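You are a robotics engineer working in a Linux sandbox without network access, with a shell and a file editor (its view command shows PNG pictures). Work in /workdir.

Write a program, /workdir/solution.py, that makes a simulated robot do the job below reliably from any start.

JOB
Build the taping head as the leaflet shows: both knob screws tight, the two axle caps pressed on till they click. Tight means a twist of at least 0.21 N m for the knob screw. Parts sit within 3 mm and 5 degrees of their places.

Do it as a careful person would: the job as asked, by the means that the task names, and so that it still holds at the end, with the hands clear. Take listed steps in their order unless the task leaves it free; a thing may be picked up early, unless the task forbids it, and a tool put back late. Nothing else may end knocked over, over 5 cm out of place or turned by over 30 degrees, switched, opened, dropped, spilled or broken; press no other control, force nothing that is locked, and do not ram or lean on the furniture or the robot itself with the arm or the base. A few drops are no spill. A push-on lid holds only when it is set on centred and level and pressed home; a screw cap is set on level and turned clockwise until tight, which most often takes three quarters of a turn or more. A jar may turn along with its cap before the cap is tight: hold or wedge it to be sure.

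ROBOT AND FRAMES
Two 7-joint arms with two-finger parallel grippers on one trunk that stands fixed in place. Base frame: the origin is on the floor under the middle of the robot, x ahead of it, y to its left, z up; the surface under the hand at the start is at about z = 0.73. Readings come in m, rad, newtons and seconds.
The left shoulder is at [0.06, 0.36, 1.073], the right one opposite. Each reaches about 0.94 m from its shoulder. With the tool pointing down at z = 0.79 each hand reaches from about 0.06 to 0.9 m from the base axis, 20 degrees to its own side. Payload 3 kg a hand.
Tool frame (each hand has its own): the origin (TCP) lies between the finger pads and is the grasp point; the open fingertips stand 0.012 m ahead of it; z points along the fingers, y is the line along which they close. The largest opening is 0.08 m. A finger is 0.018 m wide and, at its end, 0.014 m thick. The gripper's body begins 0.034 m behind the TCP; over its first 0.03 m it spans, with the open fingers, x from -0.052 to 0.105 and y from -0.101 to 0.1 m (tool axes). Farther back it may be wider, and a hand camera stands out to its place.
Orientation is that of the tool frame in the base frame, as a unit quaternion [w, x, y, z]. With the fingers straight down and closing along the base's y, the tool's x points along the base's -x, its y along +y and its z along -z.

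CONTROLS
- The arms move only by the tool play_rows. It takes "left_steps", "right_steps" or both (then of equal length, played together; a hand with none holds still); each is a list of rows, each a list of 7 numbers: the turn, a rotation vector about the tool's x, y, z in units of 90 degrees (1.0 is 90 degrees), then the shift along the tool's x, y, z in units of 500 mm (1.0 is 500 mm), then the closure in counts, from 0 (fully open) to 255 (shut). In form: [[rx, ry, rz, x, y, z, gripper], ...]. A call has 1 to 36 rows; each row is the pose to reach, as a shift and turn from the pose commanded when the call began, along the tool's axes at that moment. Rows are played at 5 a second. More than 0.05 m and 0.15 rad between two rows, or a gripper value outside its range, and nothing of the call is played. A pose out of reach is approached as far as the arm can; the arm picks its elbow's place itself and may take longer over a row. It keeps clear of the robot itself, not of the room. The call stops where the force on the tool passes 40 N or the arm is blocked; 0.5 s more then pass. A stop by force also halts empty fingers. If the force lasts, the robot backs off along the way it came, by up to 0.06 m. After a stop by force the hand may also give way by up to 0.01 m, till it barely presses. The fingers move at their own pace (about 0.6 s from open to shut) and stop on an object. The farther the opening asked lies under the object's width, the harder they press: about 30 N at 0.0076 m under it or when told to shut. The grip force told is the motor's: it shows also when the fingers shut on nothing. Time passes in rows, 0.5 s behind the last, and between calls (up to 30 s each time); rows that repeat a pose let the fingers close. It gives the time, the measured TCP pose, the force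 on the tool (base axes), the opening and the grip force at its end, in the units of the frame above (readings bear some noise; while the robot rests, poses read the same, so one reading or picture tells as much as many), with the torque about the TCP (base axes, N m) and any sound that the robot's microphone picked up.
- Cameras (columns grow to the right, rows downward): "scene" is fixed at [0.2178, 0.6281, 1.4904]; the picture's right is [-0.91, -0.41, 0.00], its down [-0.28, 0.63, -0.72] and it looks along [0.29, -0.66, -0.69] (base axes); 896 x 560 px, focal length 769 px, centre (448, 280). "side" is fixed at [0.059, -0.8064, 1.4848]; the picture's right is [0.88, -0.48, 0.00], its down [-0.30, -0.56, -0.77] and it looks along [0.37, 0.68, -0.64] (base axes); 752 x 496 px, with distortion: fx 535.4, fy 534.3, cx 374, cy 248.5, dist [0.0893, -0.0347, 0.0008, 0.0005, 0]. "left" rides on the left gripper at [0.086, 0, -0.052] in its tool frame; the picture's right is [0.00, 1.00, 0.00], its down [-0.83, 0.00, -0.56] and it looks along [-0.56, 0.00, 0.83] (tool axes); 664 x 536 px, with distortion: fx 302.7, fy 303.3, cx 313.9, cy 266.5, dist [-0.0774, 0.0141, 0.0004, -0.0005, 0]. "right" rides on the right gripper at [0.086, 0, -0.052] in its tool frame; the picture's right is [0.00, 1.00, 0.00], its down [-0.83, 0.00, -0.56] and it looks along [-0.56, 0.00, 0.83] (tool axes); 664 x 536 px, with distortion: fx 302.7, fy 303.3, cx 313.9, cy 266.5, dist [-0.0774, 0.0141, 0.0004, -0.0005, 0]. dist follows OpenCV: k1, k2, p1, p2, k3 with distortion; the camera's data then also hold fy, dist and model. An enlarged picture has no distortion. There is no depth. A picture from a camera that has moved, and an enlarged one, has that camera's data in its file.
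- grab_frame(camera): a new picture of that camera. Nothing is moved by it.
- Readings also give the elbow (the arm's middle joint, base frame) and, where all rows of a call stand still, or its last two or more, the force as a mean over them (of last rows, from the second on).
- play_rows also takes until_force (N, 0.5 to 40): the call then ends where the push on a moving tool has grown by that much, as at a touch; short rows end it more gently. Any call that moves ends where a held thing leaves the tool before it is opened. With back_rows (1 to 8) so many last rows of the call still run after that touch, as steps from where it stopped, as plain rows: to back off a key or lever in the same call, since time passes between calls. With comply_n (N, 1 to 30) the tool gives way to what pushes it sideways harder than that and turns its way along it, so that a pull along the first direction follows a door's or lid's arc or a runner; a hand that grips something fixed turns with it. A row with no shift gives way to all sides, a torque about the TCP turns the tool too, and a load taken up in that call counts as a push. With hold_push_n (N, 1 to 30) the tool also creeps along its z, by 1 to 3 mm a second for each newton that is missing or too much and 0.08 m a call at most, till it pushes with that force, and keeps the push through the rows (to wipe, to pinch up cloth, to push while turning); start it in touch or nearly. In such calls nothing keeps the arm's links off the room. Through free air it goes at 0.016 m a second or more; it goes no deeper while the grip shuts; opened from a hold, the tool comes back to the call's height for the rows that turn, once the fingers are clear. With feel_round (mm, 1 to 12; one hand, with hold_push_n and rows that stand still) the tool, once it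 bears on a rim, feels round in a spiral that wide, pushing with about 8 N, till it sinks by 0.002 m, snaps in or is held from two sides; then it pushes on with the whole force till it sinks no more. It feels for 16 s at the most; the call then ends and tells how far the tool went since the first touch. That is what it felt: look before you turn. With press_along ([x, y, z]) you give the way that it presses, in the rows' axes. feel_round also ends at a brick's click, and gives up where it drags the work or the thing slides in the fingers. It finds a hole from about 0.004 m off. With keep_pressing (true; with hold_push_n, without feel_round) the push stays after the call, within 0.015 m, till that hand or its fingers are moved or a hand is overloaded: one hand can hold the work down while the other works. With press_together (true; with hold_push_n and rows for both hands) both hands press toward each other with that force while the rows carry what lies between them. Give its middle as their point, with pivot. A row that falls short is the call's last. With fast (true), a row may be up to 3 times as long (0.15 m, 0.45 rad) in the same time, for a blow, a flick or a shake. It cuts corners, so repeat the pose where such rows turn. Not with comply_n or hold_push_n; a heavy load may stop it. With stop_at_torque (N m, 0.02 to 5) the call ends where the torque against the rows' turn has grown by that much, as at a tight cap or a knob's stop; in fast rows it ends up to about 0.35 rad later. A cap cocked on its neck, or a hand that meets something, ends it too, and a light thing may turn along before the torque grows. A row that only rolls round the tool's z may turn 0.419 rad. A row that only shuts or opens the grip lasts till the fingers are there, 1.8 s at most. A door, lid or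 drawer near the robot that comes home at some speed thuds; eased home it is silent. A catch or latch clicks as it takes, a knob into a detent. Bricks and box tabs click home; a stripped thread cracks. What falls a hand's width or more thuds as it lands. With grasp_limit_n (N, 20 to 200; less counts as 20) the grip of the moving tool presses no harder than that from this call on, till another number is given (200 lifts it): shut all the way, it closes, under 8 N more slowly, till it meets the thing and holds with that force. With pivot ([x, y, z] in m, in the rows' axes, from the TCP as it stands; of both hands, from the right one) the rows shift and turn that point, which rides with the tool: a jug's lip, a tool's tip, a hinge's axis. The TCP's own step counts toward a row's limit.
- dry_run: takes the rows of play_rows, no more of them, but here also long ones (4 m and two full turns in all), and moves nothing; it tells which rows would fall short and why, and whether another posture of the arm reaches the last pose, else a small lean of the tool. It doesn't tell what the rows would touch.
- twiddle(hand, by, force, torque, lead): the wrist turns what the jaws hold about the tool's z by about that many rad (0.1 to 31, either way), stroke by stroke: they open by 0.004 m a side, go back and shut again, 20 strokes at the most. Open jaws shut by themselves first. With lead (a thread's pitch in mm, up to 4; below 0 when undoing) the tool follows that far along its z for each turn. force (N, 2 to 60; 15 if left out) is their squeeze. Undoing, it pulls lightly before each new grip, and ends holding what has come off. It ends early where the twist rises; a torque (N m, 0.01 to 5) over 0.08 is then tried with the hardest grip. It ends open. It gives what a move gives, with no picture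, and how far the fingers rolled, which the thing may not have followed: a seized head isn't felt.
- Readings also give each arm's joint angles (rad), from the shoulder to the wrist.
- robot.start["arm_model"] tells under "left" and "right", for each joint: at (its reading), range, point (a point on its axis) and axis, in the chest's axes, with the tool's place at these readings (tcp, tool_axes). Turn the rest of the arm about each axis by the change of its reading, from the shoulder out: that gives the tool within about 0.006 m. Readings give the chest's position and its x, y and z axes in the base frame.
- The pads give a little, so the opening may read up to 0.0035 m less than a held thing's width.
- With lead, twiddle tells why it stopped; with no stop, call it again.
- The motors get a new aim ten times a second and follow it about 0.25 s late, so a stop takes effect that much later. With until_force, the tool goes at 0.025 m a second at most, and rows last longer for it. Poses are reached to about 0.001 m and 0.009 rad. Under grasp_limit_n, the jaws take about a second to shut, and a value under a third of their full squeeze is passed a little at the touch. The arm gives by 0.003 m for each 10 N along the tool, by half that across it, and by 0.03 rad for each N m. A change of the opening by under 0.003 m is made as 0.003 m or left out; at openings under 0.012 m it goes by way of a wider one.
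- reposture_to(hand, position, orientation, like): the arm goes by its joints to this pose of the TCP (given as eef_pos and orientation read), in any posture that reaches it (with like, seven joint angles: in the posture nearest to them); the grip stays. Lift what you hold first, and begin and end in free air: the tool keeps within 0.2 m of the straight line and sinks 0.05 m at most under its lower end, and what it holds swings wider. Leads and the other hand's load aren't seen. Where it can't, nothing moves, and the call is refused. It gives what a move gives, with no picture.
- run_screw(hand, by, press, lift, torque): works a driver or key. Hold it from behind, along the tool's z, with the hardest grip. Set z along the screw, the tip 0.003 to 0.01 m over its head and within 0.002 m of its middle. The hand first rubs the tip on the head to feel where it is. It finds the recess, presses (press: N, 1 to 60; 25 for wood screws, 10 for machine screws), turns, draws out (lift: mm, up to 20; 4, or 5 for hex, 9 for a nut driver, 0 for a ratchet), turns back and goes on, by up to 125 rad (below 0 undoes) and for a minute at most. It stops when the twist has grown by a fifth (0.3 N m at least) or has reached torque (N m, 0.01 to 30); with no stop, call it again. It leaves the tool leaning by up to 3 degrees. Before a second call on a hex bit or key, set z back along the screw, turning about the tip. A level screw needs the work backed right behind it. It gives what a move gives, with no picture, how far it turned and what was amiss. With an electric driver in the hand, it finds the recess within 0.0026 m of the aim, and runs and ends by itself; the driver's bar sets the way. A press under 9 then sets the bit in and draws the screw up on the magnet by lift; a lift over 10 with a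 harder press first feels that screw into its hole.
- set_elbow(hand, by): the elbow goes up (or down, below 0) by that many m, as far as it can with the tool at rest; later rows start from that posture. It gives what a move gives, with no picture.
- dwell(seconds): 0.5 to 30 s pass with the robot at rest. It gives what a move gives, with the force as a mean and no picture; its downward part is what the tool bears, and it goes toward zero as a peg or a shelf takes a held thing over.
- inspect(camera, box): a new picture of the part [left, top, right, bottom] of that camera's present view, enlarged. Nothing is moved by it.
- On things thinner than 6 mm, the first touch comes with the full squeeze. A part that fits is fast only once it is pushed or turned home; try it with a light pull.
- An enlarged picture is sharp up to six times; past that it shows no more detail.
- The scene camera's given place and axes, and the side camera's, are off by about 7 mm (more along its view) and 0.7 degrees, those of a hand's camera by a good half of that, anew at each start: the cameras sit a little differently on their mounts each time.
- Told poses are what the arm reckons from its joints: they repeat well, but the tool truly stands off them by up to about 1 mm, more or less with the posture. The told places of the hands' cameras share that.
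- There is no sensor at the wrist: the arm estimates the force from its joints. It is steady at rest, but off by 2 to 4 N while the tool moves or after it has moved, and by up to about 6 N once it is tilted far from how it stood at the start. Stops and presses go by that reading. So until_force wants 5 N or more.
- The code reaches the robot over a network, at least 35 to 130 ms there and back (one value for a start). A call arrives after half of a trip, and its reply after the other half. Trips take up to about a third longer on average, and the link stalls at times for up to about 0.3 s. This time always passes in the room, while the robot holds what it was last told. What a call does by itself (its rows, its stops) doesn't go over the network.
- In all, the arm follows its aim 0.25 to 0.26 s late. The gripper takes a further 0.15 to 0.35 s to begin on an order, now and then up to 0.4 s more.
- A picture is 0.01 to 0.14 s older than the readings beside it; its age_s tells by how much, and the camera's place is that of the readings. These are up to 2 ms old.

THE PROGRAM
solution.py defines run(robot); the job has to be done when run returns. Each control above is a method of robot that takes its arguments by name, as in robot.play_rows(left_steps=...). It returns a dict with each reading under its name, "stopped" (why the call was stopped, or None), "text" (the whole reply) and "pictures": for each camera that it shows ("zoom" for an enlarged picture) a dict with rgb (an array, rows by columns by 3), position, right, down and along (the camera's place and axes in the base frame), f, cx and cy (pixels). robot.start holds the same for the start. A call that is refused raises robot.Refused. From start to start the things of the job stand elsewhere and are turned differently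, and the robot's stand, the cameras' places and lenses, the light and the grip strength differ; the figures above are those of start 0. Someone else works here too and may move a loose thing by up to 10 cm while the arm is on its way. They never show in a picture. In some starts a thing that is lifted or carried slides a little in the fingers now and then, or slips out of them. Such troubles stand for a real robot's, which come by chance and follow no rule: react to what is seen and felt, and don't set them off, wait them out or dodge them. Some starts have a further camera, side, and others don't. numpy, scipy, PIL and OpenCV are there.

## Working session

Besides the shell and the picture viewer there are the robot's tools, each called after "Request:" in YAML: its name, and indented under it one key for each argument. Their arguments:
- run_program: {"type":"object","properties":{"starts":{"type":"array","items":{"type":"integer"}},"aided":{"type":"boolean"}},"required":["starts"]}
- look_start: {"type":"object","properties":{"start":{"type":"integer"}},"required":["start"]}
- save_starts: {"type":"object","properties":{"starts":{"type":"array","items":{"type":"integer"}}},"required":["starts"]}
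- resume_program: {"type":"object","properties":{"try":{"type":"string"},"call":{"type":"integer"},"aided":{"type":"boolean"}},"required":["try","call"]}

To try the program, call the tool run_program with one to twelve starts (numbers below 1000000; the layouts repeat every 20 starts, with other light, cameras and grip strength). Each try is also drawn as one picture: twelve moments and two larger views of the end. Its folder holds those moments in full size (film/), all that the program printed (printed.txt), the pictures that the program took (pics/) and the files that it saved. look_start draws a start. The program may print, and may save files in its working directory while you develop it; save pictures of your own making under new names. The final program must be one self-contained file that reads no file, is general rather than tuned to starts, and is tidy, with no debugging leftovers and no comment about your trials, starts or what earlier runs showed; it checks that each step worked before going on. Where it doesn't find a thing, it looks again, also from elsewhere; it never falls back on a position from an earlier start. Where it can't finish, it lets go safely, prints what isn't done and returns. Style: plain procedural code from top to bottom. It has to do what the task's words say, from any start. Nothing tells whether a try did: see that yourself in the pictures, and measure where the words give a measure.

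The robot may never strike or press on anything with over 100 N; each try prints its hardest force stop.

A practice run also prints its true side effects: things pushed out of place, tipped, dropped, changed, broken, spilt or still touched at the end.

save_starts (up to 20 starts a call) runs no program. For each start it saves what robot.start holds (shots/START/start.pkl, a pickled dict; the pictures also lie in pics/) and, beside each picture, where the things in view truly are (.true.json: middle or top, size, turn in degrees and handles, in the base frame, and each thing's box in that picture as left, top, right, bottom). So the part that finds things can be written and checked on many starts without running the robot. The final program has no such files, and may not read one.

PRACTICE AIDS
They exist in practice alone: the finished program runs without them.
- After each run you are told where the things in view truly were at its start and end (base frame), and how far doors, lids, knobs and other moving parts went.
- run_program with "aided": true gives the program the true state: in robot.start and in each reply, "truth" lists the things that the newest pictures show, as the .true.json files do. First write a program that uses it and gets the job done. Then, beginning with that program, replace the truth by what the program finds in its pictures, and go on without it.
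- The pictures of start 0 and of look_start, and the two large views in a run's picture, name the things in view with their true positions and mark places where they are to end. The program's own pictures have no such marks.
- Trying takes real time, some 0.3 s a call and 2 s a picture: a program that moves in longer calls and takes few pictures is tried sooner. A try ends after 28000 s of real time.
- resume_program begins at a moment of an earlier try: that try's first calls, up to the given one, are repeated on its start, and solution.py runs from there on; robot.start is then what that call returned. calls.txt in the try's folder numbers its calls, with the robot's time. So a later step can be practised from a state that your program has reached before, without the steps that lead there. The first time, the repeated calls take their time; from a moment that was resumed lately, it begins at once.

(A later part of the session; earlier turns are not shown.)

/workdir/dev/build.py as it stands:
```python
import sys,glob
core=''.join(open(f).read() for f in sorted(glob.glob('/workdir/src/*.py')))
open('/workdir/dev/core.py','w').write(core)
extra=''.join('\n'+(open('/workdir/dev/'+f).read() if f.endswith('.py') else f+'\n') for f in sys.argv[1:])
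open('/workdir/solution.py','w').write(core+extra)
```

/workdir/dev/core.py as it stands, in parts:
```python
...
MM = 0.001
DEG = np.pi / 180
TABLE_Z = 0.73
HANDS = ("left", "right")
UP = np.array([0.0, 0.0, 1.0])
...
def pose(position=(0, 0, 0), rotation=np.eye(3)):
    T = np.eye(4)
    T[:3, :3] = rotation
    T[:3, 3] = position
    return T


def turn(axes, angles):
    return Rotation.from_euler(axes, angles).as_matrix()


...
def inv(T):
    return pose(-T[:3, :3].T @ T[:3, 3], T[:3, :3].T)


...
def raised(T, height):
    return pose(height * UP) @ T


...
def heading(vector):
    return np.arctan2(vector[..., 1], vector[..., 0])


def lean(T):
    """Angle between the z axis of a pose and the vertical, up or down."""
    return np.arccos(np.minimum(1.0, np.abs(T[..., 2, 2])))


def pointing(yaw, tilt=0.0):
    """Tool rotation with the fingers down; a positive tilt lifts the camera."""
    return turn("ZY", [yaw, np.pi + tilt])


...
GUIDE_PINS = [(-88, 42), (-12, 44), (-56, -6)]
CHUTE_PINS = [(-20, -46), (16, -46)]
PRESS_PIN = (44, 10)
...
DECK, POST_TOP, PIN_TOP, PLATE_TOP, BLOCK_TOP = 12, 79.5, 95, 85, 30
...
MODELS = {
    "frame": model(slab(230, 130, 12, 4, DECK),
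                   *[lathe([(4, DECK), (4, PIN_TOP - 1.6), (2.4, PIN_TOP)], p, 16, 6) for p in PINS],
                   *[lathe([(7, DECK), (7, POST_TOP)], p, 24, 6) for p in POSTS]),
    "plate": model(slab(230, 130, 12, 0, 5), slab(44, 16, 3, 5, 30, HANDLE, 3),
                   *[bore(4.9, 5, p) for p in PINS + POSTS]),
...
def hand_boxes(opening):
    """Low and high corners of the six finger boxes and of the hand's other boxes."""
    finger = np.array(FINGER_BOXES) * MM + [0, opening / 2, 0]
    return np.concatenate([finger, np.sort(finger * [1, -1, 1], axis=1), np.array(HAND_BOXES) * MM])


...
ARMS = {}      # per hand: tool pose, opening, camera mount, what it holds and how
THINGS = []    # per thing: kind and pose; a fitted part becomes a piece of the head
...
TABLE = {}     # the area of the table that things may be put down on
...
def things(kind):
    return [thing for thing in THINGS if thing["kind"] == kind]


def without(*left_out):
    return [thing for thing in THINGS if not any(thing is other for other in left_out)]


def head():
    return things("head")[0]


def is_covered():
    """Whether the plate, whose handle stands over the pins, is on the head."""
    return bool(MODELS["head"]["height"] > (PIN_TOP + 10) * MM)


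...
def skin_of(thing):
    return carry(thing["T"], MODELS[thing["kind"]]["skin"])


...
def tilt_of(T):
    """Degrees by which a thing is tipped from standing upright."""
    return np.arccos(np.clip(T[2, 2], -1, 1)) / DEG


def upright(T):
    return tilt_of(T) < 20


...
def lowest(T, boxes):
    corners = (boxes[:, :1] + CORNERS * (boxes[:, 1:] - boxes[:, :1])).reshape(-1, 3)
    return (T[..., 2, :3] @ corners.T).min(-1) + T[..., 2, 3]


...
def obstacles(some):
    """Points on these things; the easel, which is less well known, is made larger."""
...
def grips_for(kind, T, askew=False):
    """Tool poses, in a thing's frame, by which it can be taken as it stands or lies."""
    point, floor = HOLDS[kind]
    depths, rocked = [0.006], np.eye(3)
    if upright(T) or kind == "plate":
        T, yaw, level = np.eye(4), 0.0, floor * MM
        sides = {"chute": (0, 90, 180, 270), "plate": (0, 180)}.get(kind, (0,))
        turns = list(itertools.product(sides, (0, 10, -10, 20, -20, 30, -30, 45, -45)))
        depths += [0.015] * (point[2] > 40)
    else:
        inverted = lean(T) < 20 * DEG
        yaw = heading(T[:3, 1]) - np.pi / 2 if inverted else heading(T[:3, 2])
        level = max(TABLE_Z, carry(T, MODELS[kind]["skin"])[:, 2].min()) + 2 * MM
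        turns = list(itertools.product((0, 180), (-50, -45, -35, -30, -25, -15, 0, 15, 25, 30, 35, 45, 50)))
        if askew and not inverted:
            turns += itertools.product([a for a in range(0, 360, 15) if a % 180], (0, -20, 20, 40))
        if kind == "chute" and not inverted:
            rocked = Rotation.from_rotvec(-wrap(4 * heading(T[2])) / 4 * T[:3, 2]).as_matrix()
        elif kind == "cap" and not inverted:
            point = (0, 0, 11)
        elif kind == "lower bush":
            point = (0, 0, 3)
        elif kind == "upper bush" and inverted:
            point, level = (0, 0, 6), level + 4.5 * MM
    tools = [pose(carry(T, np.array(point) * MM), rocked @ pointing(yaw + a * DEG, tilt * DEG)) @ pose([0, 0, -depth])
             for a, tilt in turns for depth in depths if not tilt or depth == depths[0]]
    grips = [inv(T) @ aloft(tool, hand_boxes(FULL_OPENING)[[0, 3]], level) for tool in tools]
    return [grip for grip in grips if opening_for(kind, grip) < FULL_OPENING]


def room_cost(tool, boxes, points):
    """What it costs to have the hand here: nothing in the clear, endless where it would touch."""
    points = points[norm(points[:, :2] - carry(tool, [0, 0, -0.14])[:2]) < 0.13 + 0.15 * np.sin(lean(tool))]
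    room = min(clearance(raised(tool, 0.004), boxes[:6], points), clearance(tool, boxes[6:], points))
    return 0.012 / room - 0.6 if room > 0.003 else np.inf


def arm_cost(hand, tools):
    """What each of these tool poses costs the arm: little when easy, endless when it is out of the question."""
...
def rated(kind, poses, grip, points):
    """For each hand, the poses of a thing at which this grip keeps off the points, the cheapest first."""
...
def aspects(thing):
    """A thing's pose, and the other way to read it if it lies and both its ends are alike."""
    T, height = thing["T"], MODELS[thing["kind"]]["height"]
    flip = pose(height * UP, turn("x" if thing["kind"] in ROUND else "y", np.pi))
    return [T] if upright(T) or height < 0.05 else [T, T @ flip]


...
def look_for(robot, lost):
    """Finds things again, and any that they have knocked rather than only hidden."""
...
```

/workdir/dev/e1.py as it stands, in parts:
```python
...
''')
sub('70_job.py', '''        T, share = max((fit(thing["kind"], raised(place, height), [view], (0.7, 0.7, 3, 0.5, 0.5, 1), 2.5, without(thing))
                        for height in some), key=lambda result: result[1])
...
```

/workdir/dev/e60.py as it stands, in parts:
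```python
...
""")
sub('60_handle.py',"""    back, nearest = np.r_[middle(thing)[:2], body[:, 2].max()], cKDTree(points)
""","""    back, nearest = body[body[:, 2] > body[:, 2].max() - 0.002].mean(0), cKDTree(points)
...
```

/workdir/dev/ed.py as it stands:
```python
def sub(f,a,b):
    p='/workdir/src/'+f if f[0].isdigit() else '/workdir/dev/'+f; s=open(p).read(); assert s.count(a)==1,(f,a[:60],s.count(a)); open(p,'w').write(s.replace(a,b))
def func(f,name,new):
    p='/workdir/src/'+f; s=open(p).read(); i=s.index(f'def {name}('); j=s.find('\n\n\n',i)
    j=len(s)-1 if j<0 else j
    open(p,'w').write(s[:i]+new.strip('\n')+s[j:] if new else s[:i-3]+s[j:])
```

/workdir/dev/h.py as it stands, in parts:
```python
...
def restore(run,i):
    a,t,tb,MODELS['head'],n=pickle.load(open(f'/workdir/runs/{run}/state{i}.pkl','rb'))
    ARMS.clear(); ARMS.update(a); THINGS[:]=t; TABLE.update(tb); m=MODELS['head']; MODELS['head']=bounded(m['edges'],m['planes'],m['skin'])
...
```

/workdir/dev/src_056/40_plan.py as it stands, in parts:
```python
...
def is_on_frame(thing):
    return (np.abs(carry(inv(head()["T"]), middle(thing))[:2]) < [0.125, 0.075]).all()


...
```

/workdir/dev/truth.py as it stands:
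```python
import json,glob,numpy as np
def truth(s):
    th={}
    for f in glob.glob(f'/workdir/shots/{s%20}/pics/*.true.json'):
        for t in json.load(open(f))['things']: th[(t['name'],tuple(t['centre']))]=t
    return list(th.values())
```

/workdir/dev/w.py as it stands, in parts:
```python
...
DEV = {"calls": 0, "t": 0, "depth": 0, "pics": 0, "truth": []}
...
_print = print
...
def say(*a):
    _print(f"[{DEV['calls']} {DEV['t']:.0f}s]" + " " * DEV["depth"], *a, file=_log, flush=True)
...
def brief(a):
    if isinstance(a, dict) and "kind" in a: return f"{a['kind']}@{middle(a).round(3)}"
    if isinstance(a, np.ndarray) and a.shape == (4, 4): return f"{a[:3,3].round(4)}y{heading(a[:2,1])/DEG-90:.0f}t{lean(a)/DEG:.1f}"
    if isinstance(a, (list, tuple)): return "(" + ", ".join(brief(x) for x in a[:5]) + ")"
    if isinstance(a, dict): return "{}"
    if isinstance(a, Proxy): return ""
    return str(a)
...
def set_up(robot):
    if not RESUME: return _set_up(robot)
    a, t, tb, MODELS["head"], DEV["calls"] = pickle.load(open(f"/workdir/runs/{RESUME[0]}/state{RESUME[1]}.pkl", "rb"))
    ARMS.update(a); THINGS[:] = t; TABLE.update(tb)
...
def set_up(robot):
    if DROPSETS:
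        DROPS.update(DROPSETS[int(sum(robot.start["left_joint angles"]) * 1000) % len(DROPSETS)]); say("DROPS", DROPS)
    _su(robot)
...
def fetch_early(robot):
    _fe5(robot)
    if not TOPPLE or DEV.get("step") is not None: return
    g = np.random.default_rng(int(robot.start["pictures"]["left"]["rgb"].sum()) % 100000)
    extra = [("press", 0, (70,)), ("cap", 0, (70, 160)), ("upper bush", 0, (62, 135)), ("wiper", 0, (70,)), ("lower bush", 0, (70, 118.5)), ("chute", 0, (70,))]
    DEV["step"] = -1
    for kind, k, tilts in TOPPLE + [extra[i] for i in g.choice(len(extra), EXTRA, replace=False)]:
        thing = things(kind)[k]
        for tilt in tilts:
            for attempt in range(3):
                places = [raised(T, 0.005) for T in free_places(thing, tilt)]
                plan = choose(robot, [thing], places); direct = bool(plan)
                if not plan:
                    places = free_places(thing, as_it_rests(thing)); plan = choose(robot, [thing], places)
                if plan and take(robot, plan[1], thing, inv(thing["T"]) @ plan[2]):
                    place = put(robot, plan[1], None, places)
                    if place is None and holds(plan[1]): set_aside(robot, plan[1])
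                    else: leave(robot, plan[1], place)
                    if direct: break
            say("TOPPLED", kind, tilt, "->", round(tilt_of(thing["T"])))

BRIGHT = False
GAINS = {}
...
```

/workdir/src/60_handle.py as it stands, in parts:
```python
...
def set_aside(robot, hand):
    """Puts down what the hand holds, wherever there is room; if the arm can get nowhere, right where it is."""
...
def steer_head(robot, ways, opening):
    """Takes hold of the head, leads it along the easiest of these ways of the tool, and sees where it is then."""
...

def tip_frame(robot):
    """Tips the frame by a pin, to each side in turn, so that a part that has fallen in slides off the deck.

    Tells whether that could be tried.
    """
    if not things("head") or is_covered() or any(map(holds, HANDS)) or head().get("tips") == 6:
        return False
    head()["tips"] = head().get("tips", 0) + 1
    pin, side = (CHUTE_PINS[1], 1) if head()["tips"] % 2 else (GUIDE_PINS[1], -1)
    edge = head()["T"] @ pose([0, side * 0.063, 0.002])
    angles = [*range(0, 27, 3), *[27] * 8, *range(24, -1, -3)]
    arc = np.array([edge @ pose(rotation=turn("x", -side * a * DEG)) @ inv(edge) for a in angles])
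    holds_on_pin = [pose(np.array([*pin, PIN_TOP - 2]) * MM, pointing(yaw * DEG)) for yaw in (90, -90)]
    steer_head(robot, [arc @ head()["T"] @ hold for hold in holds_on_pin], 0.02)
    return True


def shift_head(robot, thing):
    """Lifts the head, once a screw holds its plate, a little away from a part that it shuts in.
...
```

```bash
cd /workdir; sed -n 76,265p src/40_plan.py; grep -n "PIN\b\|PINS\|POSTS =\|DECK\b.*=\|FINGER_BOXES =\|HAND_BOXES =" -A1 src/10_base.py | head -40
```

```text
    for T in (T for whose, T in MISSES if whose == hand):
        apart = [norm(tools[:, :2, 3] - T[:2, 3]) / 0.03, norm(tools[:, :3, 2] - T[:3, 2]) / 0.2,
                 norm(tools[:, :3, 1] - T[:3, 1]) / 0.7]
        misses += np.exp(-np.square(apart).sum(0))
    cost = 2 * strain ** 2 + crowding ** 2 + 0.1 * roll + (lean(tools) / (30 * DEG)) ** 2 + 3 * misses
    return np.where((strain < 1.1) & (misses < 1.7), cost, np.inf)


def rated(kind, poses, grip, points):
    """For each hand, the poses of a thing at which this grip keeps off the points, the cheapest first."""
    poses = np.array(poses)
    if kind in ROUND and lean(poses[0]) < 20 * DEG:
        poses = (poses[:, None] @ SPINS).reshape(-1, 4, 4)
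    boxes, tools = hand_boxes(opening_for(kind, grip)), poses @ grip
    shallow = norm(grip[:3, 3] - np.array(HOLDS[kind][0]) * MM) > 0.014
    by_the_ends = abs(grip[2, 1]) if kind in ROUND else abs(grip[0, 1]) * upright(poses[0])
    flaw = 0.7 * shallow + 6 * by_the_ends
    costs = np.array([arm_cost(hand, tools) + flaw for hand in HANDS])
    costs[:, (tools[:, 2, 2] > -np.cos(67 * DEG)) | (lowest(tools, boxes[:6]) < TABLE_Z + MM)
          | (lowest(tools, boxes[6:]) < TABLE_Z + 0.006)] = np.inf
    for i in np.nonzero(costs.min(0) < np.inf)[0]:
        costs[:, i] += room_cost(tools[i], boxes, points)
    return {hand: [(cost[i], poses[i]) for i in np.argsort(cost) if cost[i] < np.inf]
            for hand, cost in zip(HANDS, costs)}


def options(kind, starts, goals, others, straight=False):
    """Ways to take a thing from a start to a goal, as (hand, grip, rated starts, rated goals)."""
    ways, points = [], obstacles(others)
    for grip in grips_for(kind, starts[0], askew=abs(tilt_of(goals[0]) - tilt_of(starts[0])) < 10):
        if straight and lean(grip) > DEG:
            continue
        if len(starts) > len(goals) and not any(rated(kind, goals, grip, points).values()):
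            continue
        takes = rated(kind, starts, grip, points)
        if any(takes.values()):
            puts = rated(kind, goals, grip, points)
            ways += [(hand, grip, takes[hand], puts[hand]) for hand in HANDS if takes[hand] and puts[hand]]
    return ways


def unlike(choices):
    """The choices that differ clearly from the first."""
    first = choices[0][1]
    return [(cost, T) for cost, T in choices
            if norm(T[:3, 3] - first[:3, 3]) > 0.02 or norm(untwist(inv(first) @ T)[3:]) > 25 * DEG]


def visit(kind, T, grip):
    """The tool's way down to a thing at T and up again with it."""
    over = aloft(T @ grip, boxes_round(opening_for(kind, grip), kind, grip))
    return [over, T @ grip, over]


def aspects(thing):
    """A thing's pose, and the other way to read it if it lies and both its ends are alike."""
    T, height = thing["T"], MODELS[thing["kind"]]["height"]
    flip = pose(height * UP, turn("x" if thing["kind"] in ROUND else "y", np.pi))
    return [T] if upright(T) or height < 0.05 else [T, T @ flip]


def choose(robot, candidates, goals, straight=False):
    """The easiest way within reach to take one of the things to a goal: thing, hand and tool pose."""
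    ways = [(thing, *way) for thing in candidates if goals for T in aspects(thing)
            for way in options(thing["kind"], [T], goals, without(thing), straight)]
    for _ in range(60):
        ways = [way for way in ways if way[3] and way[4]]
        if not ways:
            break
        ways.sort(key=lambda w: w[3][0][0] + w[4][0][0] + 0.3 * is_parked(w[1]))
        thing, hand, grip, takes, puts = ways[0]
        make_room(robot, hand)
        fetch, bring = (visit(thing["kind"], choices[0][1], grip) for choices in (takes, puts))
        if not in_reach(robot, hand, fetch):
            takes[:] = unlike(takes)
        elif not in_reach(robot, hand, fetch + bring):
            puts[:] = unlike(puts)
        else:
            thing["T"] = takes[0][1]
            return thing, hand, thing["T"] @ grip
    return None


def as_it_rests(thing):
    """The tilt, of those at which its kind rests on the table, that is nearest to the thing's own."""
    return min((rest[0] for rest in RESTS[thing["kind"]]), key=lambda tilt: abs(tilt - tilt_of(thing["T"])))


def free_spots():
    """Roomy spots on the table, some for each hand and some for both."""
    grid = np.array(list(itertools.product(*(np.arange(a, b, 0.02) for a, b in TABLE["area"].T))))
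    room = cKDTree(obstacles(THINGS)[::3, :2]).query(grid)[0]
    grid, room = grid[room > 0.045], room[room > 0.045]
    awkward = [np.maximum(0, np.abs(norm(grid - SHOULDER[hand][:2]) - 0.52) - 0.08) for hand in HANDS]
    spots = []
    for effort in (*awkward, np.maximum(*awkward)):
        wanted = len(spots) + 3
        for spot in grid[np.argsort(effort - np.minimum(room, 0.2))]:
            if len(spots) < wanted and all(norm(spot - other) > 0.08 for other in spots):
                spots.append(spot)
    return spots


def free_places(thing, tilt):
    """Poses in which a thing may be put down on the table with this tilt."""
    kind = thing["kind"]
    spin = -heading(-thing["T"][2]) / DEG if kind == "chute" and tilt else 0
    yaws = [0] if kind in ROUND and abs(tilt - 90) > 70 else range(0, 360, 30)
    points = obstacles(without(thing))
    poses = [resting(kind, tilt, spot, yaw * DEG, spin) for spot in free_spots() for yaw in yaws]
    return [T for T in poses if clearance(T, MODELS[kind]["box"], points) > 0.015]


def stopovers(thing, tilt, goals):
    """Free places from which a thing is easily taken on to a goal."""
    places = free_places(thing, tilt)
    ways = options(thing["kind"], places, goals, without(thing)) if places and goals else []
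    if not ways:
        return []
    totals, poses = map(np.array, zip(*((cost + puts[0][0], T) for _, _, takes, puts in ways for cost, T in takes)))
    alike = slice(2 if thing["kind"] in ROUND else 0, 4)
    easy = poses[totals < totals.min() + 1.5][:, :, alike]
    return [place for place in places if np.abs(easy - place[:, alike]).max((1, 2)).min() < 1e-6]


def stages(thing, goals):
    """Places that bring a part nearer to its goal, the best first, each with the thing that they lie on."""
    kind, tilt = thing["kind"], as_it_rests(thing)
    stands = block_holes() if kind == "screw" else stopovers(thing, 0, goals)
    yield stands, things("block")[0] if kind == "screw" else None
    if upright(thing["T"]):
        return
    yield stopovers(thing, tilt, stands), None
    for lesser, height in TIPPED.get(kind, ()):
        if lesser < tilt - 10:
            tipped = [raised(T, height * MM) for T in free_places(thing, lesser)]
            yield tipped, None
            yield stopovers(thing, tilt, tipped[::2]), None


def is_on_frame(thing):
    return (np.abs(carry(inv(head()["T"]), middle(thing))[:2]) < [0.125, 0.075]).all()


def next_move(robot, kind, seat):
    """What to do next to get a part of this kind on its seat.

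    That is the move itself where it can be made. Else the part is stood up or
    taken to a better place first, or freed from the head or from a neighbour.
    Gives thing, hand, tool pose, the goals and the thing that they lie on.
    """
    goals = [head()["T"] @ seat]
    parts = sorted(things(kind), key=lambda thing: tilt_of(thing["T"]))
    plan = choose(robot, [thing for thing in parts if kind != "screw" or upright(thing["T"])], goals, kind == "screw")
    if plan:
        return *plan, goals, head()
    for thing in parts:
        for places, host in stages(thing, goals):
            plan = choose(robot, [thing], places)
            if plan:
                return *plan, places, host
    strays = [thing for thing in parts if is_on_frame(thing)]
    if strays and tip_frame(robot):
        look_for(robot, strays)
        return next_move(robot, kind, seat)
    for thing in parts:
        for blocker in blockers(thing):
            places = free_places(blocker, as_it_rests(blocker))
            places = [T for T in places if norm(T[:2, 3] - thing["T"][:2, 3]) > 0.14]
            plan = choose(robot, [blocker], places)
            if plan:
                return *plan, places, None
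    if any(free(robot, thing) for free in (rake, shift_head) for thing in parts):
        return next_move(robot, kind, seat)
    raise Trouble(f"no way was found to take the {NAMES[kind]} to its place")


def cost_to_take(thing, points):
    takes = (rated(thing["kind"], [thing["T"]], grip, points) for grip in grips_for(thing["kind"], thing["T"], True))
    return min((choices[0][0] for by_hand in takes for choices in by_hand.values() if choices), default=np.inf)


def blockers(thing):
    """The loose neighbours of a thing, first those without which it could be taken."""
    def distance(neighbour):
        return norm(skin_of(neighbour)[:, :2] - middle(thing)[:2]).min()

    near = [other for other in without(thing) if other["kind"] in HOLDS and distance(other) < 0.11
            and not (other["kind"] == "screw" and upright(other["T"]))]
    return sorted(near, key=lambda other: (cost_to_take(thing, obstacles(without(thing, other))), distance(other)))
179:GUIDE_PINS = [(-88, 42), (-12, 44), (-56, -6)]
180:CHUTE_PINS = [(-20, -46), (16, -46)]
181:PRESS_PIN = (44, 10)
182:WIPER_PIN = (92, -38)
183:PINS = GUIDE_PINS + CHUTE_PINS + [PRESS_PIN, WIPER_PIN]
184:POSTS = [(-98, -48), (98, 48)]
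185-BLOCK_HOLES = [(-32, 0), (32, 0)]
--
187:DECK, POST_TOP, PIN_TOP, PLATE_TOP, BLOCK_TOP = 12, 79.5, 95, 85, 30
188-SHANK = 12
--
193:                   *[lathe([(4, DECK), (4, PIN_TOP - 1.6), (2.4, PIN_TOP)], p, 16, 6) for p in PINS],
194-                   *[lathe([(7, DECK), (7, POST_TOP)], p, 24, 6) for p in POSTS]),
--
196:                   *[bore(4.9, 5, p) for p in PINS + POSTS]),
197-    "block": model(slab(108, 44, 4, 0, BLOCK_TOP), *[bore(4.7, BLOCK_TOP - 1, p) for p in BLOCK_HOLES]),
--
220:HAND_BOXES = [((-21, -102, -128), (21, 102, -34)),
221-              ((-53, -18, -82), (-21, 18, -42)),
--
226:FINGER_BOXES = [((-9, 0, -10), (9, 15, 12)), ((-10, 3, -18), (10, 21, -10)), ((-11, 8, -34), (11, 27, -18))]
227-
```

```bash
cd /workdir/dev; python build.py >/dev/null; cat h.py | head -30; cat > t80.py <<'EOF'
from h import *
import core, time
def load(n):
    a,t,tb,MODELS["head"],_=pickle.load(open(f"/workdir/runs/061_start299/state{n}.pkl","rb")); ARMS.update(a); THINGS[:]=t; TABLE.update(tb)
src=open('/workdir/dev/core.py').read()
import inspect
g0=inspect.getsource(core.grips_for)
for n in (4,5,99):
    load(n)
    tube=[t for t in things('guide') if not upright(t['T'])][0]
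    print(n,(inv(head()['T'])@tube['T'])[:3,2:].T.round(3))
    for tilts in ("(0, -20, 20, 40)","(0, -20, 20, 40, 50, 60)"):
        exec(g0.replace("(0, -20, 20, 40)",tilts),core.__dict__)
        pts=obstacles(without(tube)); out=[]
        for T in aspects(tube):
            for grip in core.grips_for('guide',T,True):
                for hand,c in rated('guide',[T],grip,pts).items():
                    if c: out.append((round(c[0][0],1),hand,round(lean(T@grip)/DEG),round(heading((T@grip)[:2,2])/DEG)))
        print('  ',tilts,sorted(out)[:6])
EOF
python t80.py
```

```text
import sys,glob,pickle,time; sys.path.insert(0,'/workdir/dev')
import core; from core import *
from truth import truth
np.set_printoptions(precision=3,suppress=True,linewidth=170)
KIND={'head frame':'frame','spacer sleeve':'sleeve','guide roller':'guide','wiper roller':'wiper','press roller':'press','flanged bush':'lower bush','tape chute':'chute','cover plate':'plate','knob screw':'screw','axle cap':'cap'}
def load(s,run=None):
    L=pickle.load(open(sorted(glob.glob(f'/workdir/runs/{run or "0[01][019]"}_start{s}/log.pkl'))[-1],'rb'))
    ARMS.clear(); THINGS.clear()
    for h in HANDS: ARMS[h]={'mount':CAMERA_ON_TOOL,'held':None}
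    return [dict(make_view(p['hand'],p,p['gap']),tag=p['tag']) for p in L]
def overlay(view,things,scale=1):
    im=np.clip(view['image'][:,:,::-1],0,255).astype(np.uint8); im=cv2.resize(im,None,fx=scale,fy=scale,interpolation=cv2.INTER_CUBIC)
    for t in things:
        e=visible_edges(t['kind'],t['T'],view,[o for o in things if o is not t])
        for u,v in project(view,carry(t['T'],e[:,:3])): cv2.circle(im,(int(((u+.5)*scale-.5)*16),int(((v+.5)*scale-.5)*16)),12,(255,0,255),-1,cv2.LINE_AA,4)
    return im
def sheet(ims,cols,name='/workdir/dev/v.png',sc=1):
    ims=list(ims)
    while len(ims)%cols: ims.append(np.zeros_like(ims[0]))
    o=np.vstack([np.hstack(ims[i:i+cols]) for i in range(0,len(ims),cols)])
    cv2.imwrite(name,cv2.resize(o,None,fx=sc,fy=sc,interpolation=cv2.INTER_AREA))
import json,os
def restore(run,i):
    a,t,tb,MODELS['head'],n=pickle.load(open(f'/workdir/runs/{run}/state{i}.pkl','rb'))
    ARMS.clear(); ARMS.update(a); THINGS[:]=t; TABLE.update(tb); m=MODELS['head']; MODELS['head']=bounded(m['edges'],m['planes'],m['skin'])
def pics(run,lo,hi,hand=None,gap=0.08):
    out=[]
    for f in sorted(glob.glob(f'/workdir/runs/{run}/pics/*.png'),key=lambda f:int(os.path.basename(f).split('_')[0])):
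        n,c=os.path.basename(f)[:-4].split('_')[:2]
        if lo<=int(n)<=hi and (c in HANDS or (c=='zoom' and hand)):
4 [[-0.871 -0.491 -0.006]
 [-0.036  0.024  0.025]]
   (0, -20, 20, 40) []
   (0, -20, 20, 40, 50, 60) []
5 [[-0.871 -0.492 -0.007]
 [-0.035  0.024  0.025]]
   (0, -20, 20, 40) []
   (0, -20, 20, 40, 50, 60) []
99 [[-0.843 -0.538  0.005]
 [-0.035  0.026  0.025]]
   (0, -20, 20, 40) []
   (0, -20, 20, 40, 50, 60) []
```

```bash
cd /workdir/dev; cat > t81.py <<'EOF'
from h import *
for n in (4,5):
    restore('061_start299',n)
    tube=[t for t in things('guide') if not upright(t['T'])][0]
    H=head()['T']; points=np.vstack([skin_of(o) for o in without(tube)]); body=skin_of(tube)
    back=body[body[:,2]>body[:,2].max()-0.002].mean(0); axis=tube['T'][:3,2]
    boxes=hand_boxes(0)
    for off in (-0.028,-0.02,0,0.02,0.028):
        res=[]
        for side,yaw,tilt in itertools.product((1,-1),range(0,360,10),(10,20,30,40,50,60)):
            tool=pose(back+off*axis,pointing(yaw*DEG,-side*tilt*DEG))@pose([-side*0.009,0,-0.012])
            if room_cost(raised(tool,-0.004),boxes,points)==np.inf: continue
            for sg in (1,-1):
                way=np.array([pose(s*(0.036*sg*axis-0.008*UP)) for s in (0,.5,1)])@tool
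                room=max(room_cost(T,boxes,points) for T in way)
                if room<np.inf and lowest(way,boxes).min()>TABLE_Z+MM:
                    c=min((room+arm_cost(h,way).max(),h) for h in HANDS)
                    res.append((round(c[0],1),c[1],side,yaw,tilt,sg,round(float(tool[:3,2]@axis*sg),2)))
        print(n,off,len(res),sorted(res)[:4])
EOF
python t81.py
```

```text
4 -0.028 0 []
4 -0.02 0 []
4 0 0 []
4 0.02 0 []
4 0.028 0 []
5 -0.028 0 []
5 -0.02 0 []
5 0 0 []
5 0.02 0 []
5 0.028 2 [(np.float64(5.6), 'right', -1, 90, 60, 1, -0.75), (np.float64(6.6), 'right', -1, 80, 60, 1, -0.66)]
```

```bash
cd /workdir/dev; rm -rf src_061; cp -r ../src src_061; python - <<'EOF'
from ed import *
func('60_handle.py','tip_frame','''
def tip_frame(robot):
    """Tips the frame by a pin, another way each time, so that a part that has fallen in slides off the deck.

    Tells whether that could be tried.
    """
    if not things("head") or is_covered() or any(map(holds, HANDS)) or head().get("tips") == len(TIPS):
        return False
    way, most = TIPS[head().get("tips", 0)]
    head()["tips"] = head().get("tips", 0) + 1
    out, pin = EDGES[way]
    edge = head()["T"] @ pose(rotation=turn("z", way * DEG)) @ pose([out * MM, 0, 0.002])
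    angles = [*range(0, most, 3), *[most] * 8, *range(most - 3, -1, -3)]
    arc = np.array([edge @ pose(rotation=turn("y", a * DEG)) @ inv(edge) for a in angles])
    holds_on_pin = [pose(np.array([*pin, PIN_TOP - 1]) * MM, pointing((way + flip) * DEG)) for flip in (0, 180)]
    steer_head(robot, [arc @ head()["T"] @ hold for hold in holds_on_pin], 0.02)
    return True
''')
sub('60_handle.py','''def tip_frame(robot):''','''# The frame's edges by their bearing: how far out each lies, and the pin by which the frame is tipped over it.
EDGES = {90: (63, CHUTE_PINS[1]), 270: (63, GUIDE_PINS[1]), 0: (113, GUIDE_PINS[2]), 180: (113, PRESS_PIN)}
TIPS = [(90, 27), (270, 27), (180, 42), (90, 42), (270, 42), (0, 42)]


def tip_frame(robot):''')
EOF
cat > probe.py <<'EOF'

RESUME = ("061_start299", 5)
def where(robot, tag):
    out = []
    for c in ("scene", "left", "right"):
        r = robot.grab_frame(camera=c)
        out += [(t["name"][:5], t["centre"], t["yaw"], t["tilt"]) for t in r.get("truth", []) if t["name"] == "head frame" or t["name"] == "guide roller" and t["tilt"] > 50]
        if len(out) > 1 and any(o[0] == "guide" for o in out): break
    _print(tag, out[-2:])
def _run(robot):
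    set_up(robot); DEV["step"] = 5
    for way, most in PLAN:
        TIPS[:] = [(way, most)]; head()["tips"] = 0
        tip_frame(robot); where(robot, (way, most))
PLAN = [(180, 30), (180, 42), (90, 42), (270, 42), (180, 51)]
EOF
python build.py w.py probe.py
```

```text
(no output)
```

Request:
resume_program:
  try: "061_start299"
  call: 287
  aided: true

```text
start 299: the program ran to its end; ended at 688 s after 159 calls; force stops 0; side effects: none; picture: runs/062_start299/film.png
truly, at the start (base frame, m): head frame middle [0.457, -0.054, 0.778], turned -90.0 degrees; spacer sleeve middle [0.452, 0.277, 0.764], turned -85.0 degrees; spacer sleeve middle [0.304, 0.318, 0.764], turned 37.0 degrees; guide roller middle [0.362, 0.102, 0.763], turned -158.0 degrees; guide roller middle [0.485, 0.214, 0.763], turned 87.0 degrees; guide roller middle [0.513, 0.114, 0.763], turned 48.0 degrees; wiper roller middle [0.599, 0.248, 0.763], turned 113.0 degrees; press roller middle [0.525, 0.323, 0.758], turned -132.0 degrees; flanged bush middle [0.603, -0.022, 0.739], turned 28.0 degrees; flanged bush middle [0.379, 0.252, 0.739], turned -86.0 degrees; tape chute middle [0.685, 0.151, 0.763], turned 129.0 degrees; cover plate middle [0.352, -0.35, 0.746], turned -99.0 degrees; knob screw middle [0.563, -0.24, 0.74], turned 134.0 degrees; knob screw middle [0.485, -0.413, 0.74], turned -177.0 degrees; axle cap middle [0.586, -0.133, 0.738], turned 157.0 degrees; axle cap middle [0.334, -0.16, 0.738], turned 70.0 degrees
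truly, at the end (base frame, m): head frame middle [0.478, -0.051, 0.778], turned -135.0 degrees; spacer sleeve middle [0.452, 0.277, 0.764], turned -85.0 degrees; spacer sleeve middle [0.304, 0.318, 0.764], turned 37.0 degrees; guide roller middle [0.541, 0.187, 0.742], turned 44.0 degrees; guide roller middle [0.517, -0.073, 0.776], turned 20.0 degrees; guide roller middle [0.57, -0.018, 0.776], turned -2.0 degrees; wiper roller middle [0.599, 0.248, 0.763], turned 113.0 degrees; press roller middle [0.454, -0.088, 0.777], turned 86.0 degrees; flanged bush middle [0.454, -0.089, 0.752], turned -105.0 degrees; flanged bush middle [0.454, -0.089, 0.801], turned 177.0 degrees; tape chute middle [0.685, 0.151, 0.763], turned 129.0 degrees; cover plate middle [0.352, -0.35, 0.746], turned -99.0 degrees; knob screw middle [0.563, -0.24, 0.74], turned 134.0 degrees; knob screw middle [0.485, -0.413, 0.74], turned -177.0 degrees; axle cap middle [0.641, 0.391, 0.738], turned 147.0 degrees; axle cap middle [0.334, -0.16, 0.738], turned 70.0 degrees
(180, 30) [('head ', [0.458, -0.055, 0.778], -92.0, 0), ('guide', [0.541, 0.187, 0.742], 44.0, 90)]
(180, 42) [('head ', [0.467, -0.052, 0.778], -103.0, 0), ('guide', [0.541, 0.187, 0.742], 44.0, 90)]
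(90, 42) [('head ', [0.467, -0.058, 0.778], -112.0, 0), ('guide', [0.541, 0.187, 0.742], 44.0, 90)]
(270, 42) [('head ', [0.467, -0.05, 0.778], -125.0, 0), ('guide', [0.541, 0.187, 0.742], 44.0, 90)]
(180, 51) [('head ', [0.478, -0.051, 0.778], -135.0, 0), ('guide', [0.541, 0.187, 0.742], 44.0, 90)]
```

```bash
cd /workdir; cat runs/062_start299/printed.txt | cut -c1-250; grep -v "fit measure_thing\|fit gone\|truly" runs/062_start299/log.txt | cut -c1-220 | head -50
```

```text
(180, 30) [('head ', [0.458, -0.055, 0.778], -92.0, 0), ('guide', [0.541, 0.187, 0.742], 44.0, 90)]
(180, 42) [('head ', [0.467, -0.052, 0.778], -103.0, 0), ('guide', [0.541, 0.187, 0.742], 44.0, 90)]
(90, 42) [('head ', [0.467, -0.058, 0.778], -112.0, 0), ('guide', [0.541, 0.187, 0.742], 44.0, 90)]
(270, 42) [('head ', [0.467, -0.05, 0.778], -125.0, 0), ('guide', [0.541, 0.187, 0.742], 44.0, 90)]
(180, 51) [('head ', [0.478, -0.051, 0.778], -135.0, 0), ('guide', [0.541, 0.187, 0.742], 44.0, 90)]
[287 0s] > tip_frame 
[292 401s]  approach ('left', '[ 0.4672 -0.0975  0.8244]y-90t0.1', 'z', array([-0.,  0., -1.]), 'd', array([0., 0.]))
[293 404s]  play_rows {'until_force': 10} |  | F [-0.2, -1.4, 1.3] M [0.12, -0.05, 0.26] gap 0.0204 z 0.8244
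[298 415s] < tip_frame = True cpu0.5
[299 415s] > tip_frame 
[306 430s]  approach ('right', '[ 0.4671 -0.0988  0.8245]y89t0.1', 'z', array([-0.,  0., -1.]), 'd', array([0., 0.]))
[307 432s]  play_rows {'until_force': 10} |  | F [-1.7, 1.4, -1.1] M [-0.14, -0.23, 0.17] gap 0.0197 z 0.8255
[313 446s]    MULTI 0.48 d[1.6 3.3 0. ]
[313 446s]  > look_for  (head@[ 0.458 -0.055  0.78 ])
[322 463s]   find head ['[ 0.467 -0.051  0.78 ] 0.79/1.50 t0']
[325 470s]   < confirmed = (head@[ 0.467 -0.052  0.78 ]) cpu0.3
[325 470s]   find guide ['[ 0.377 -0.247  0.742] 0.37/0.75 t90', '[ 0.399 -0.247  0.747] 0.34/0.75 t90', '[0.572 0.172 0.742] 0.33/0.71 t90']
[328 478s]      MULTI 0.40 d[-0.2 -6.4  1. ]
[331 483s]      MULTI 0.33 d[-5.1 -2.2 -1. ]
[334 488s]      MULTI 0.39 d[-4.9 -9.5 -0.3]
[337 492s]      MULTI 0.45 d[-8.6 -4.4 -1.6]
[342 501s]      MULTI 0.20 d[ 4.5  1.1 -0.2]
[345 506s]      MULTI 0.30 d[-0.   3.3  0.1]
[345 506s]   < confirmed = () cpu1.6
[371 534s]   find guide ['[0.541 0.188 0.742] 0.76/1.32 t90', '[0.541 0.188 0.742] 0.77/1.13 t89', '[0.998 0.443 0.763] 0.49/0.72 t0']
[376 554s]   < confirmed = (guide@[0.541 0.188 0.742]) cpu0.1
[376 554s]  < look_for = None cpu21.6
[376 554s] < tip_frame = True cpu23.6
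[377 554s] > tip_frame 
[385 569s]  approach ('right', '[ 0.4182 -0.057   0.8244]y-193t0.1', 'z', array([-0., -0., -1.]), 'd', array([0., 0.]))
[386 571s]  play_rows {'until_force': 10} |  | F [0.0, -0.6, -0.4] M [0.24, -0.17, 0.09] gap 0.0197 z 0.8254
[392 585s]    MULTI 0.37 d[-4.9 -5.4  1. ]
[392 585s]  > look_for  (head@[ 0.467 -0.052  0.78 ])
[402 606s]   find head ['[ 0.467 -0.058  0.78 ] 0.79/1.50 t0']
[405 612s]   < confirmed = (head@[ 0.466 -0.058  0.78 ]) cpu0.3
[405 612s]  < look_for = None cpu2.4
[405 612s] < tip_frame = True cpu4.5
[406 612s] > tip_frame 
[413 626s]  approach ('left', '[ 0.5119 -0.0634  0.8243]y-22t0.2', 'z', array([-0., -0., -1.]), 'd', array([0., 0.]))
[414 628s]  play_rows {'until_force': 10} |  | F [0.8, -1.0, 1.6] M [0.11, 0.0, 0.15] gap 0.0197 z 0.8241
[420 643s]    MULTI 0.26 d[-0.1  0.3 -1.2]
[420 643s]  > look_for  (head@[ 0.466 -0.058  0.78 ])
[429 657s]   find head ['[ 0.468 -0.049  0.78 ] 0.78/1.44 t0']
[432 664s]   < confirmed = (head@[ 0.468 -0.049  0.78 ]) cpu0.3
[432 664s]  < look_for = None cpu2.7
[432 664s] < tip_frame = True cpu4.8
[433 664s] > tip_frame 
[438 670s]  approach ('left', '[ 0.4512 -0.0914  0.8244]y-124t0.1', 'z', array([-0.,  0., -1.]), 'd', array([0., 0.]))
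[439 672s]  play_rows {'until_force': 10} |  | F [-0.5, 1.0, 1.3] M [-0.1, -0.15, 0.11] gap 0.0197 z 0.8239
[445 687s] < tip_frame = True cpu0.5
[446 687s] end
```

```bash
cd /workdir; cat src/50_search.py
```

```text
# --------------------------------------------------------------- searching

KIT = {"block": 1, "plate": 1, "press": 1, "wiper": 1, "chute": 1, "sleeve": 2, "guide": 3,
       "upper bush": 1, "lower bush": 1, "screw": 2, "cap": 2}
LOOKOUTS = [(0.44, 0.40), (0.66, 0.38), (0.66, 0.12), (0.42, 0.10)]
LOOKOUT_Z = TABLE_Z + 0.295
SURVEY_YAWS = (0, -50 * DEG, 40 * DEG)


def measure_thing(view, thing, reach=4):
    """Measures a thing that stands or lies about where it was. Tells whether it is there."""
    kind, others = thing["kind"], without(thing)
    fair, good = (0.55, 0.7) if kind in ("head", "block") else (0.7, 0.82)
    floor = min(TABLE_Z - 0.002, skin_of(thing)[:, 2].min())
    for rocking in (4, 0.1) if lean(thing["T"]) > 2 * DEG else (0.1,):
        freedom = (5, 5, 2, 0.2, 0.2, 3) if kind == "head" else (5, 5, 0.5, rocking, rocking, 8)
        T, share = fit(kind, thing["T"], [view], freedom, reach, others)
        if carry(T, MODELS[kind]["skin"])[:, 2].min() > floor:
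            break
    if share < good:
        starts = [pose([x, y, 0]) @ thing["T"] for x, y in itertools.product((0, -0.005, 0.005), repeat=2)]
        beside, better = clearest(fit(kind, start, [view], freedom, 3, others) for start in starts)
        if better >= good:
            T, share = beside, better
    if share >= fair:
        thing["T"] = T
    return share >= fair


def is_there(robot, hand, thing, reach=4):
    return measure_thing(look(robot, hand, skin_of(thing)), thing, reach)


def measure_grip(robot, hand):
    """Sees whether the held thing has slid or turned in the fingers, and by how much."""
    arm = ARMS[hand]
    thing = arm["held"]
    kind, T, axes = thing["kind"], thing["T"], arm["tool"][:3, :3]
    views = [look(robot, hand, skin_of(thing))]
    T, share = fit(kind, T, views, (0.3, 0.3, 0.3, 0.2, 0.2, 0.2), 1, (), axes)
    if share < 0.9:
        starts = [raised(T, -drop) for drop in (0, 0.005, 0.01, 0.015)]
        for freedom in ((1, 0.3, 4, 0.3, 0.5, 0.3), (3, 0.5, 4, 1, 8, 1)):
            moved, better = clearest(fit(kind, start, views, freedom, 3, (), axes) for start in starts)
            if better > max(0.6, share + 0.08):
                T, share = moved, better
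    if share > 0.6:
        arm["grip"] = inv(T) @ arm["tool"]
        follow()


def shows(view, thing):
    """Whether most of a thing ought to be seen in a view."""
    return covered(skin_of(thing), view, without(thing)).mean() < 0.4


def gone(views, spot, least):
    """The things round a spot that should show in the views and have less support; nudged ones are noted anew."""
    lost = []
    for thing in without(*things("easel"), *things("block")):
        if thing.get("sure") or norm(skin_of(thing)[:, :2] - spot[:2]).min() > 0.22:
            continue
        seeing = [view for view in views if shows(view, thing)]
        if not seeing:
            continue
        T, share = fit(thing["kind"], thing["T"], seeing, (3, 3, 0.5, 0.1, 0.1, 3), 3, without(thing))
        if share < least:
            lost.append(thing)
        elif share > 0.65 and norm((T - thing["T"])[:3, 3]) > 0.003:
            thing["T"] = T
    return lost


def survey(robot, yaw):
    """Pictures of the whole table from both hands."""
    views = []
    for hand in HANDS:
        make_room(robot, hand)
        for x, y in LOOKOUTS:
            lookout = pose([x, SIDE[hand] * y - 0.04, 1.0], pointing(SIDE[hand] * yaw, 15 * DEG))
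            if travel(robot, hand, aloft(lookout, boxes_of(hand), LOOKOUT_Z)):
                views.append(look(robot, hand))
    return views


def free_hand(point):
    """The empty hand that is best placed to look at a point."""
    empty = [hand for hand in HANDS if not ARMS[hand]["held"]]
    return min(empty, key=lambda hand: norm(point - SHOULDER[hand]) + 0.15 * is_parked(hand))


def views_round(robot, hand, point, turns, points=None):
    """Pictures from over a point, with the hand turned and tilted in these ways."""
    make_room(robot, hand)
    out = (point - SHOULDER[hand])[:2]
    over = np.r_[SHOULDER[hand][:2] + unit(out) * np.clip(norm(out), 0.33, 0.68), TABLE_Z + 0.25]
    boxes, solids = boxes_of(hand), obstacles(things("easel"))
    for yaw, tilt in turns:
        T = pose(over, pointing(mid_yaw(hand, over) + SIDE[hand] * yaw * DEG, tilt * DEG))
        if clearance(T, boxes, solids) < 0.02:
            T = aloft(T, boxes, LOOKOUT_Z)
        if travel(robot, hand, T):
            yield look(robot, hand, points)


def confirmed(robot, candidates, count, certain):
    """Up to so many of the candidates; those that score less than certain are looked at closely first."""
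    chosen, doubts = [], 0
    for thing in candidates:
        if len(chosen) == count or doubts == count + 5:
            break
        if any(norm(middle(thing) - middle(other)) < 0.015 for other in without(*things("head")) + chosen):
            continue
        if thing["score"] < certain:
            doubts += 1
            spot = middle(thing)
            views = views_round(robot, free_hand(spot), spot, [(0, 0), (90, 0)], skin_of(thing))
            if not any(measure_thing(view, thing, 5) for view in views):
                continue
        chosen.append(thing)
    return chosen


def trace(robot, thing, views, area):
    """Finds a lost thing in the views; where it does not show, they are added to from all over the table."""
    for yaw in (*SURVEY_YAWS, None):
        for found in confirmed(robot, find(thing["kind"], views, THINGS, area, True) if views else [], 1, np.inf):
            thing.update(sure=norm(middle(found) - middle(thing)) < 0.005, T=found["T"])
            return
        if yaw and thing["kind"] != "plate" and tip_frame(robot):
            views.clear()
        if yaw is not None:
            views += survey(robot, yaw)
            area = TABLE_AREA
    raise Trouble(f"the {NAMES[thing['kind']]} was not found again")


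def look_for(robot, lost):
    """Finds things again, and any that they have knocked rather than only hidden."""
    spot = middle(lost[0])
    THINGS[:] = without(*lost)
    views = list(views_round(robot, free_hand(spot), spot, [(100, 5), (0, 5), (-100, 5)]))
    knocked = gone(views, spot, 0.5)
    THINGS[:] = without(*knocked)
    for k, thing in sorted(enumerate(lost + knocked), key=lambda entry: entry[1]["kind"] != "head"):
        if k < len(lost) or any(shows(view, thing) for view in views):
            trace(robot, thing, views, spot[:2] + [[-0.24], [0.24]] if len(views) <= 3 else TABLE_AREA)
        THINGS.append(thing)


def set_cameras(robot):
    """Calibrates both hand cameras on the bare frame."""
    turns = [(130, 0), (65, -12), (0, 15), (-60, 0), (-120, 0)]
    for hand in reversed(HANDS):
        for _ in range(3):
            views = list(views_round(robot, hand, middle(head()), turns, skin_of(head())))
            if calibrate(hand, head(), views) < 0.5 * MM:
                break
            ARMS[hand]["mount"] = CAMERA_ON_TOOL
            look_for(robot, [head()])
        else:
            raise Trouble("the cameras could not be calibrated")


def missing():
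    return [kind for kind, count in {"head": 1, "easel": 1, **KIT}.items() if len(things(kind)) < count]


def take_stock(robot):
    """Finds the frame, the easel and all the parts."""
    views = []
    for yaw in SURVEY_YAWS:
        views += survey(robot, yaw)
        if not things("easel"):
            THINGS.extend(find_easel(views))
        if not things("head"):
            THINGS.extend(find("head", views, THINGS)[:1])
            if not things("head"):
                continue
            set_cameras(robot)
        for kind, count in KIT.items():
            if len(things(kind)) < count:
                candidates = find(kind, views, THINGS, fallen=yaw != 0)
                THINGS.extend(confirmed(robot, candidates, count - len(things(kind)), 1.15))
        if not missing():
            easel = skin_of(things("easel")[0])
            near, far, centre = obstacles(THINGS)[:, 0].min() + 0.03, easel[:, 0].min(), easel[:, 1].mean()
            TABLE["area"] = np.array([[near, centre - 0.54], [far + 0.02, centre + 0.54]])
            return
    raise Trouble(f"the {NAMES[missing()[0]]} was not found")
```

```bash
cd /workdir/dev; python - <<'EOF'
from ed import *
sub('60_handle.py','''# The frame's edges by their bearing: how far out each lies, and the pin by which the frame is tipped over it.
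EDGES = {90: (63, CHUTE_PINS[1]), 270: (63, GUIDE_PINS[1]), 0: (113, GUIDE_PINS[2]), 180: (113, PRESS_PIN)}
TIPS = [(90, 27), (270, 27), (180, 42), (90, 42), (270, 42), (0, 42)]
''','''# The ways to tip the frame: the bearing of the edge that stays down, how far out it lies, the pin to hold, the angle.
TIPS = [(90, 63, CHUTE_PINS[1], 27), (270, 63, GUIDE_PINS[1], 27),
        (180, 113, PRESS_PIN, 30), (0, 113, GUIDE_PINS[2], 30)] * 2
''')
func('60_handle.py','tip_frame','''
def tip_frame(robot):
    """Tips the frame by a pin, over each edge in turn, so that a part that has fallen in slides off the deck.

    Tells whether that could be tried.
    """
    if not things("head") or is_covered() or any(map(holds, HANDS)) or head().get("tips") == len(TIPS):
        return False
    head()["tips"] = head().get("tips", 0) + 1
    bearing, out, pin, most = TIPS[head()["tips"] - 1]
    edge = head()["T"] @ pose(rotation=turn("z", bearing * DEG)) @ pose([out * MM, 0, 0.002])
    angles = [*range(0, most, 3), *[most] * 8, *range(most - 3, -1, -3)]
    arc = np.array([edge @ pose(rotation=turn("y", a * DEG)) @ inv(edge) for a in angles])
    holds_on_pin = [pose(np.array([*pin, PIN_TOP - 1]) * MM, pointing((bearing + flip) * DEG)) for flip in (0, 180)]
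    steer_head(robot, [arc @ head()["T"] @ hold for hold in holds_on_pin], 0.02)
    return True
''')
sub('40_plan.py','''    parts = sorted(things(kind), key=lambda thing: tilt_of(thing["T"]))
    plan =''','''    strays = [thing for thing in things(kind) if is_on_frame(thing) and not is_covered()]
    parts = sorted(strays or things(kind), key=lambda thing: tilt_of(thing["T"]))
    plan =''')
sub('40_plan.py','''    strays = [thing for thing in parts if is_on_frame(thing)]
    if strays''','''    if strays''')
sub('40_plan.py','''    taken to a better place first, or freed from the head or from a neighbour.
''','''    taken to a better place first, or freed from the head or from a neighbour.
    One that has fallen into the frame comes first, before others shut it in.
''')
sub('70_job.py','''                set_aside(robot, plan[1])


def withdraw''','''                set_aside(robot, plan[1])
            elif not plan and is_on_frame(thing) and tip_frame(robot):
                look_for(robot, [thing])


def withdraw''')
EOF
grep -n "def is_covered" -A3 ../src/*.py
cat > probe.py <<'EOF'

RESUME = ("061_start299", 5)
STOP_AFTER = 5
_run0 = _run
def _run(robot):
    _run0(robot)
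    head()["tips"] = 3
    tip_frame(robot); say("HEAD", brief(head()["T"]))
EOF
python build.py w.py probe.py
```

```text
../src/10_base.py:260:def is_covered():
../src/10_base.py-261-    """Whether the plate, whose handle stands over the pins, is on the head."""
../src/10_base.py-262-    return bool(MODELS["head"]["height"] > (PIN_TOP + 10) * MM)
../src/10_base.py-263-
```

Request:
resume_program:
  try: "061_start299"
  call: 287

```text
start 299: the program ran to its end; ended at 925 s after 312 calls; force stops 0; side effects: head guide0 on the floor; picture: runs/063_start299/film.png
truly, at the start (base frame, m): head frame middle [0.457, -0.054, 0.778], turned -90.0 degrees; spacer sleeve middle [0.452, 0.277, 0.764], turned -85.0 degrees; spacer sleeve middle [0.304, 0.318, 0.764], turned 37.0 degrees; guide roller middle [0.362, 0.102, 0.763], turned -158.0 degrees; guide roller middle [0.485, 0.214, 0.763], turned 87.0 degrees; guide roller middle [0.513, 0.114, 0.763], turned 48.0 degrees; wiper roller middle [0.599, 0.248, 0.763], turned 113.0 degrees; press roller middle [0.525, 0.323, 0.758], turned -132.0 degrees; flanged bush middle [0.603, -0.022, 0.739], turned 28.0 degrees; flanged bush middle [0.379, 0.252, 0.739], turned -86.0 degrees; tape chute middle [0.685, 0.151, 0.763], turned 129.0 degrees; cover plate middle [0.352, -0.35, 0.746], turned -99.0 degrees; knob screw middle [0.563, -0.24, 0.74], turned 134.0 degrees; knob screw middle [0.485, -0.413, 0.74], turned -177.0 degrees; axle cap middle [0.586, -0.133, 0.738], turned 157.0 degrees; axle cap middle [0.334, -0.16, 0.738], turned 70.0 degrees
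truly, at the end (base frame, m): head frame middle [0.456, -0.051, 0.778], turned -96.0 degrees; spacer sleeve middle [0.452, 0.277, 0.764], turned -85.0 degrees; spacer sleeve middle [0.304, 0.318, 0.764], turned 37.0 degrees; guide roller middle [0.806, 0.193, 0.012], turned -81.0 degrees; guide roller middle [0.501, -0.043, 0.776], turned 61.0 degrees; guide roller middle [0.507, 0.032, 0.776], turned 37.0 degrees; wiper roller middle [0.599, 0.248, 0.763], turned 113.0 degrees; press roller middle [0.462, -0.096, 0.777], turned 127.0 degrees; flanged bush middle [0.462, -0.096, 0.801], turned -144.0 degrees; tape chute middle [0.685, 0.151, 0.763], turned 129.0 degrees; cover plate middle [0.352, -0.35, 0.746], turned -99.0 degrees; knob screw middle [0.563, -0.24, 0.74], turned 134.0 degrees; knob screw middle [0.485, -0.413, 0.74], turned -177.0 degrees; axle cap middle [0.641, 0.391, 0.738], turned 147.0 degrees; axle cap middle [0.334, -0.16, 0.738], turned 70.0 degrees; leaflet middle [0.75, -0.132, 0.863], turned -86.0 degrees
Stopped: the guide roller was not found again.
Not fitted: guide roller, wiper roller, tape chute, spacer sleeve, spacer sleeve, cover plate, knob screw, knob screw, axle cap, axle cap
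```

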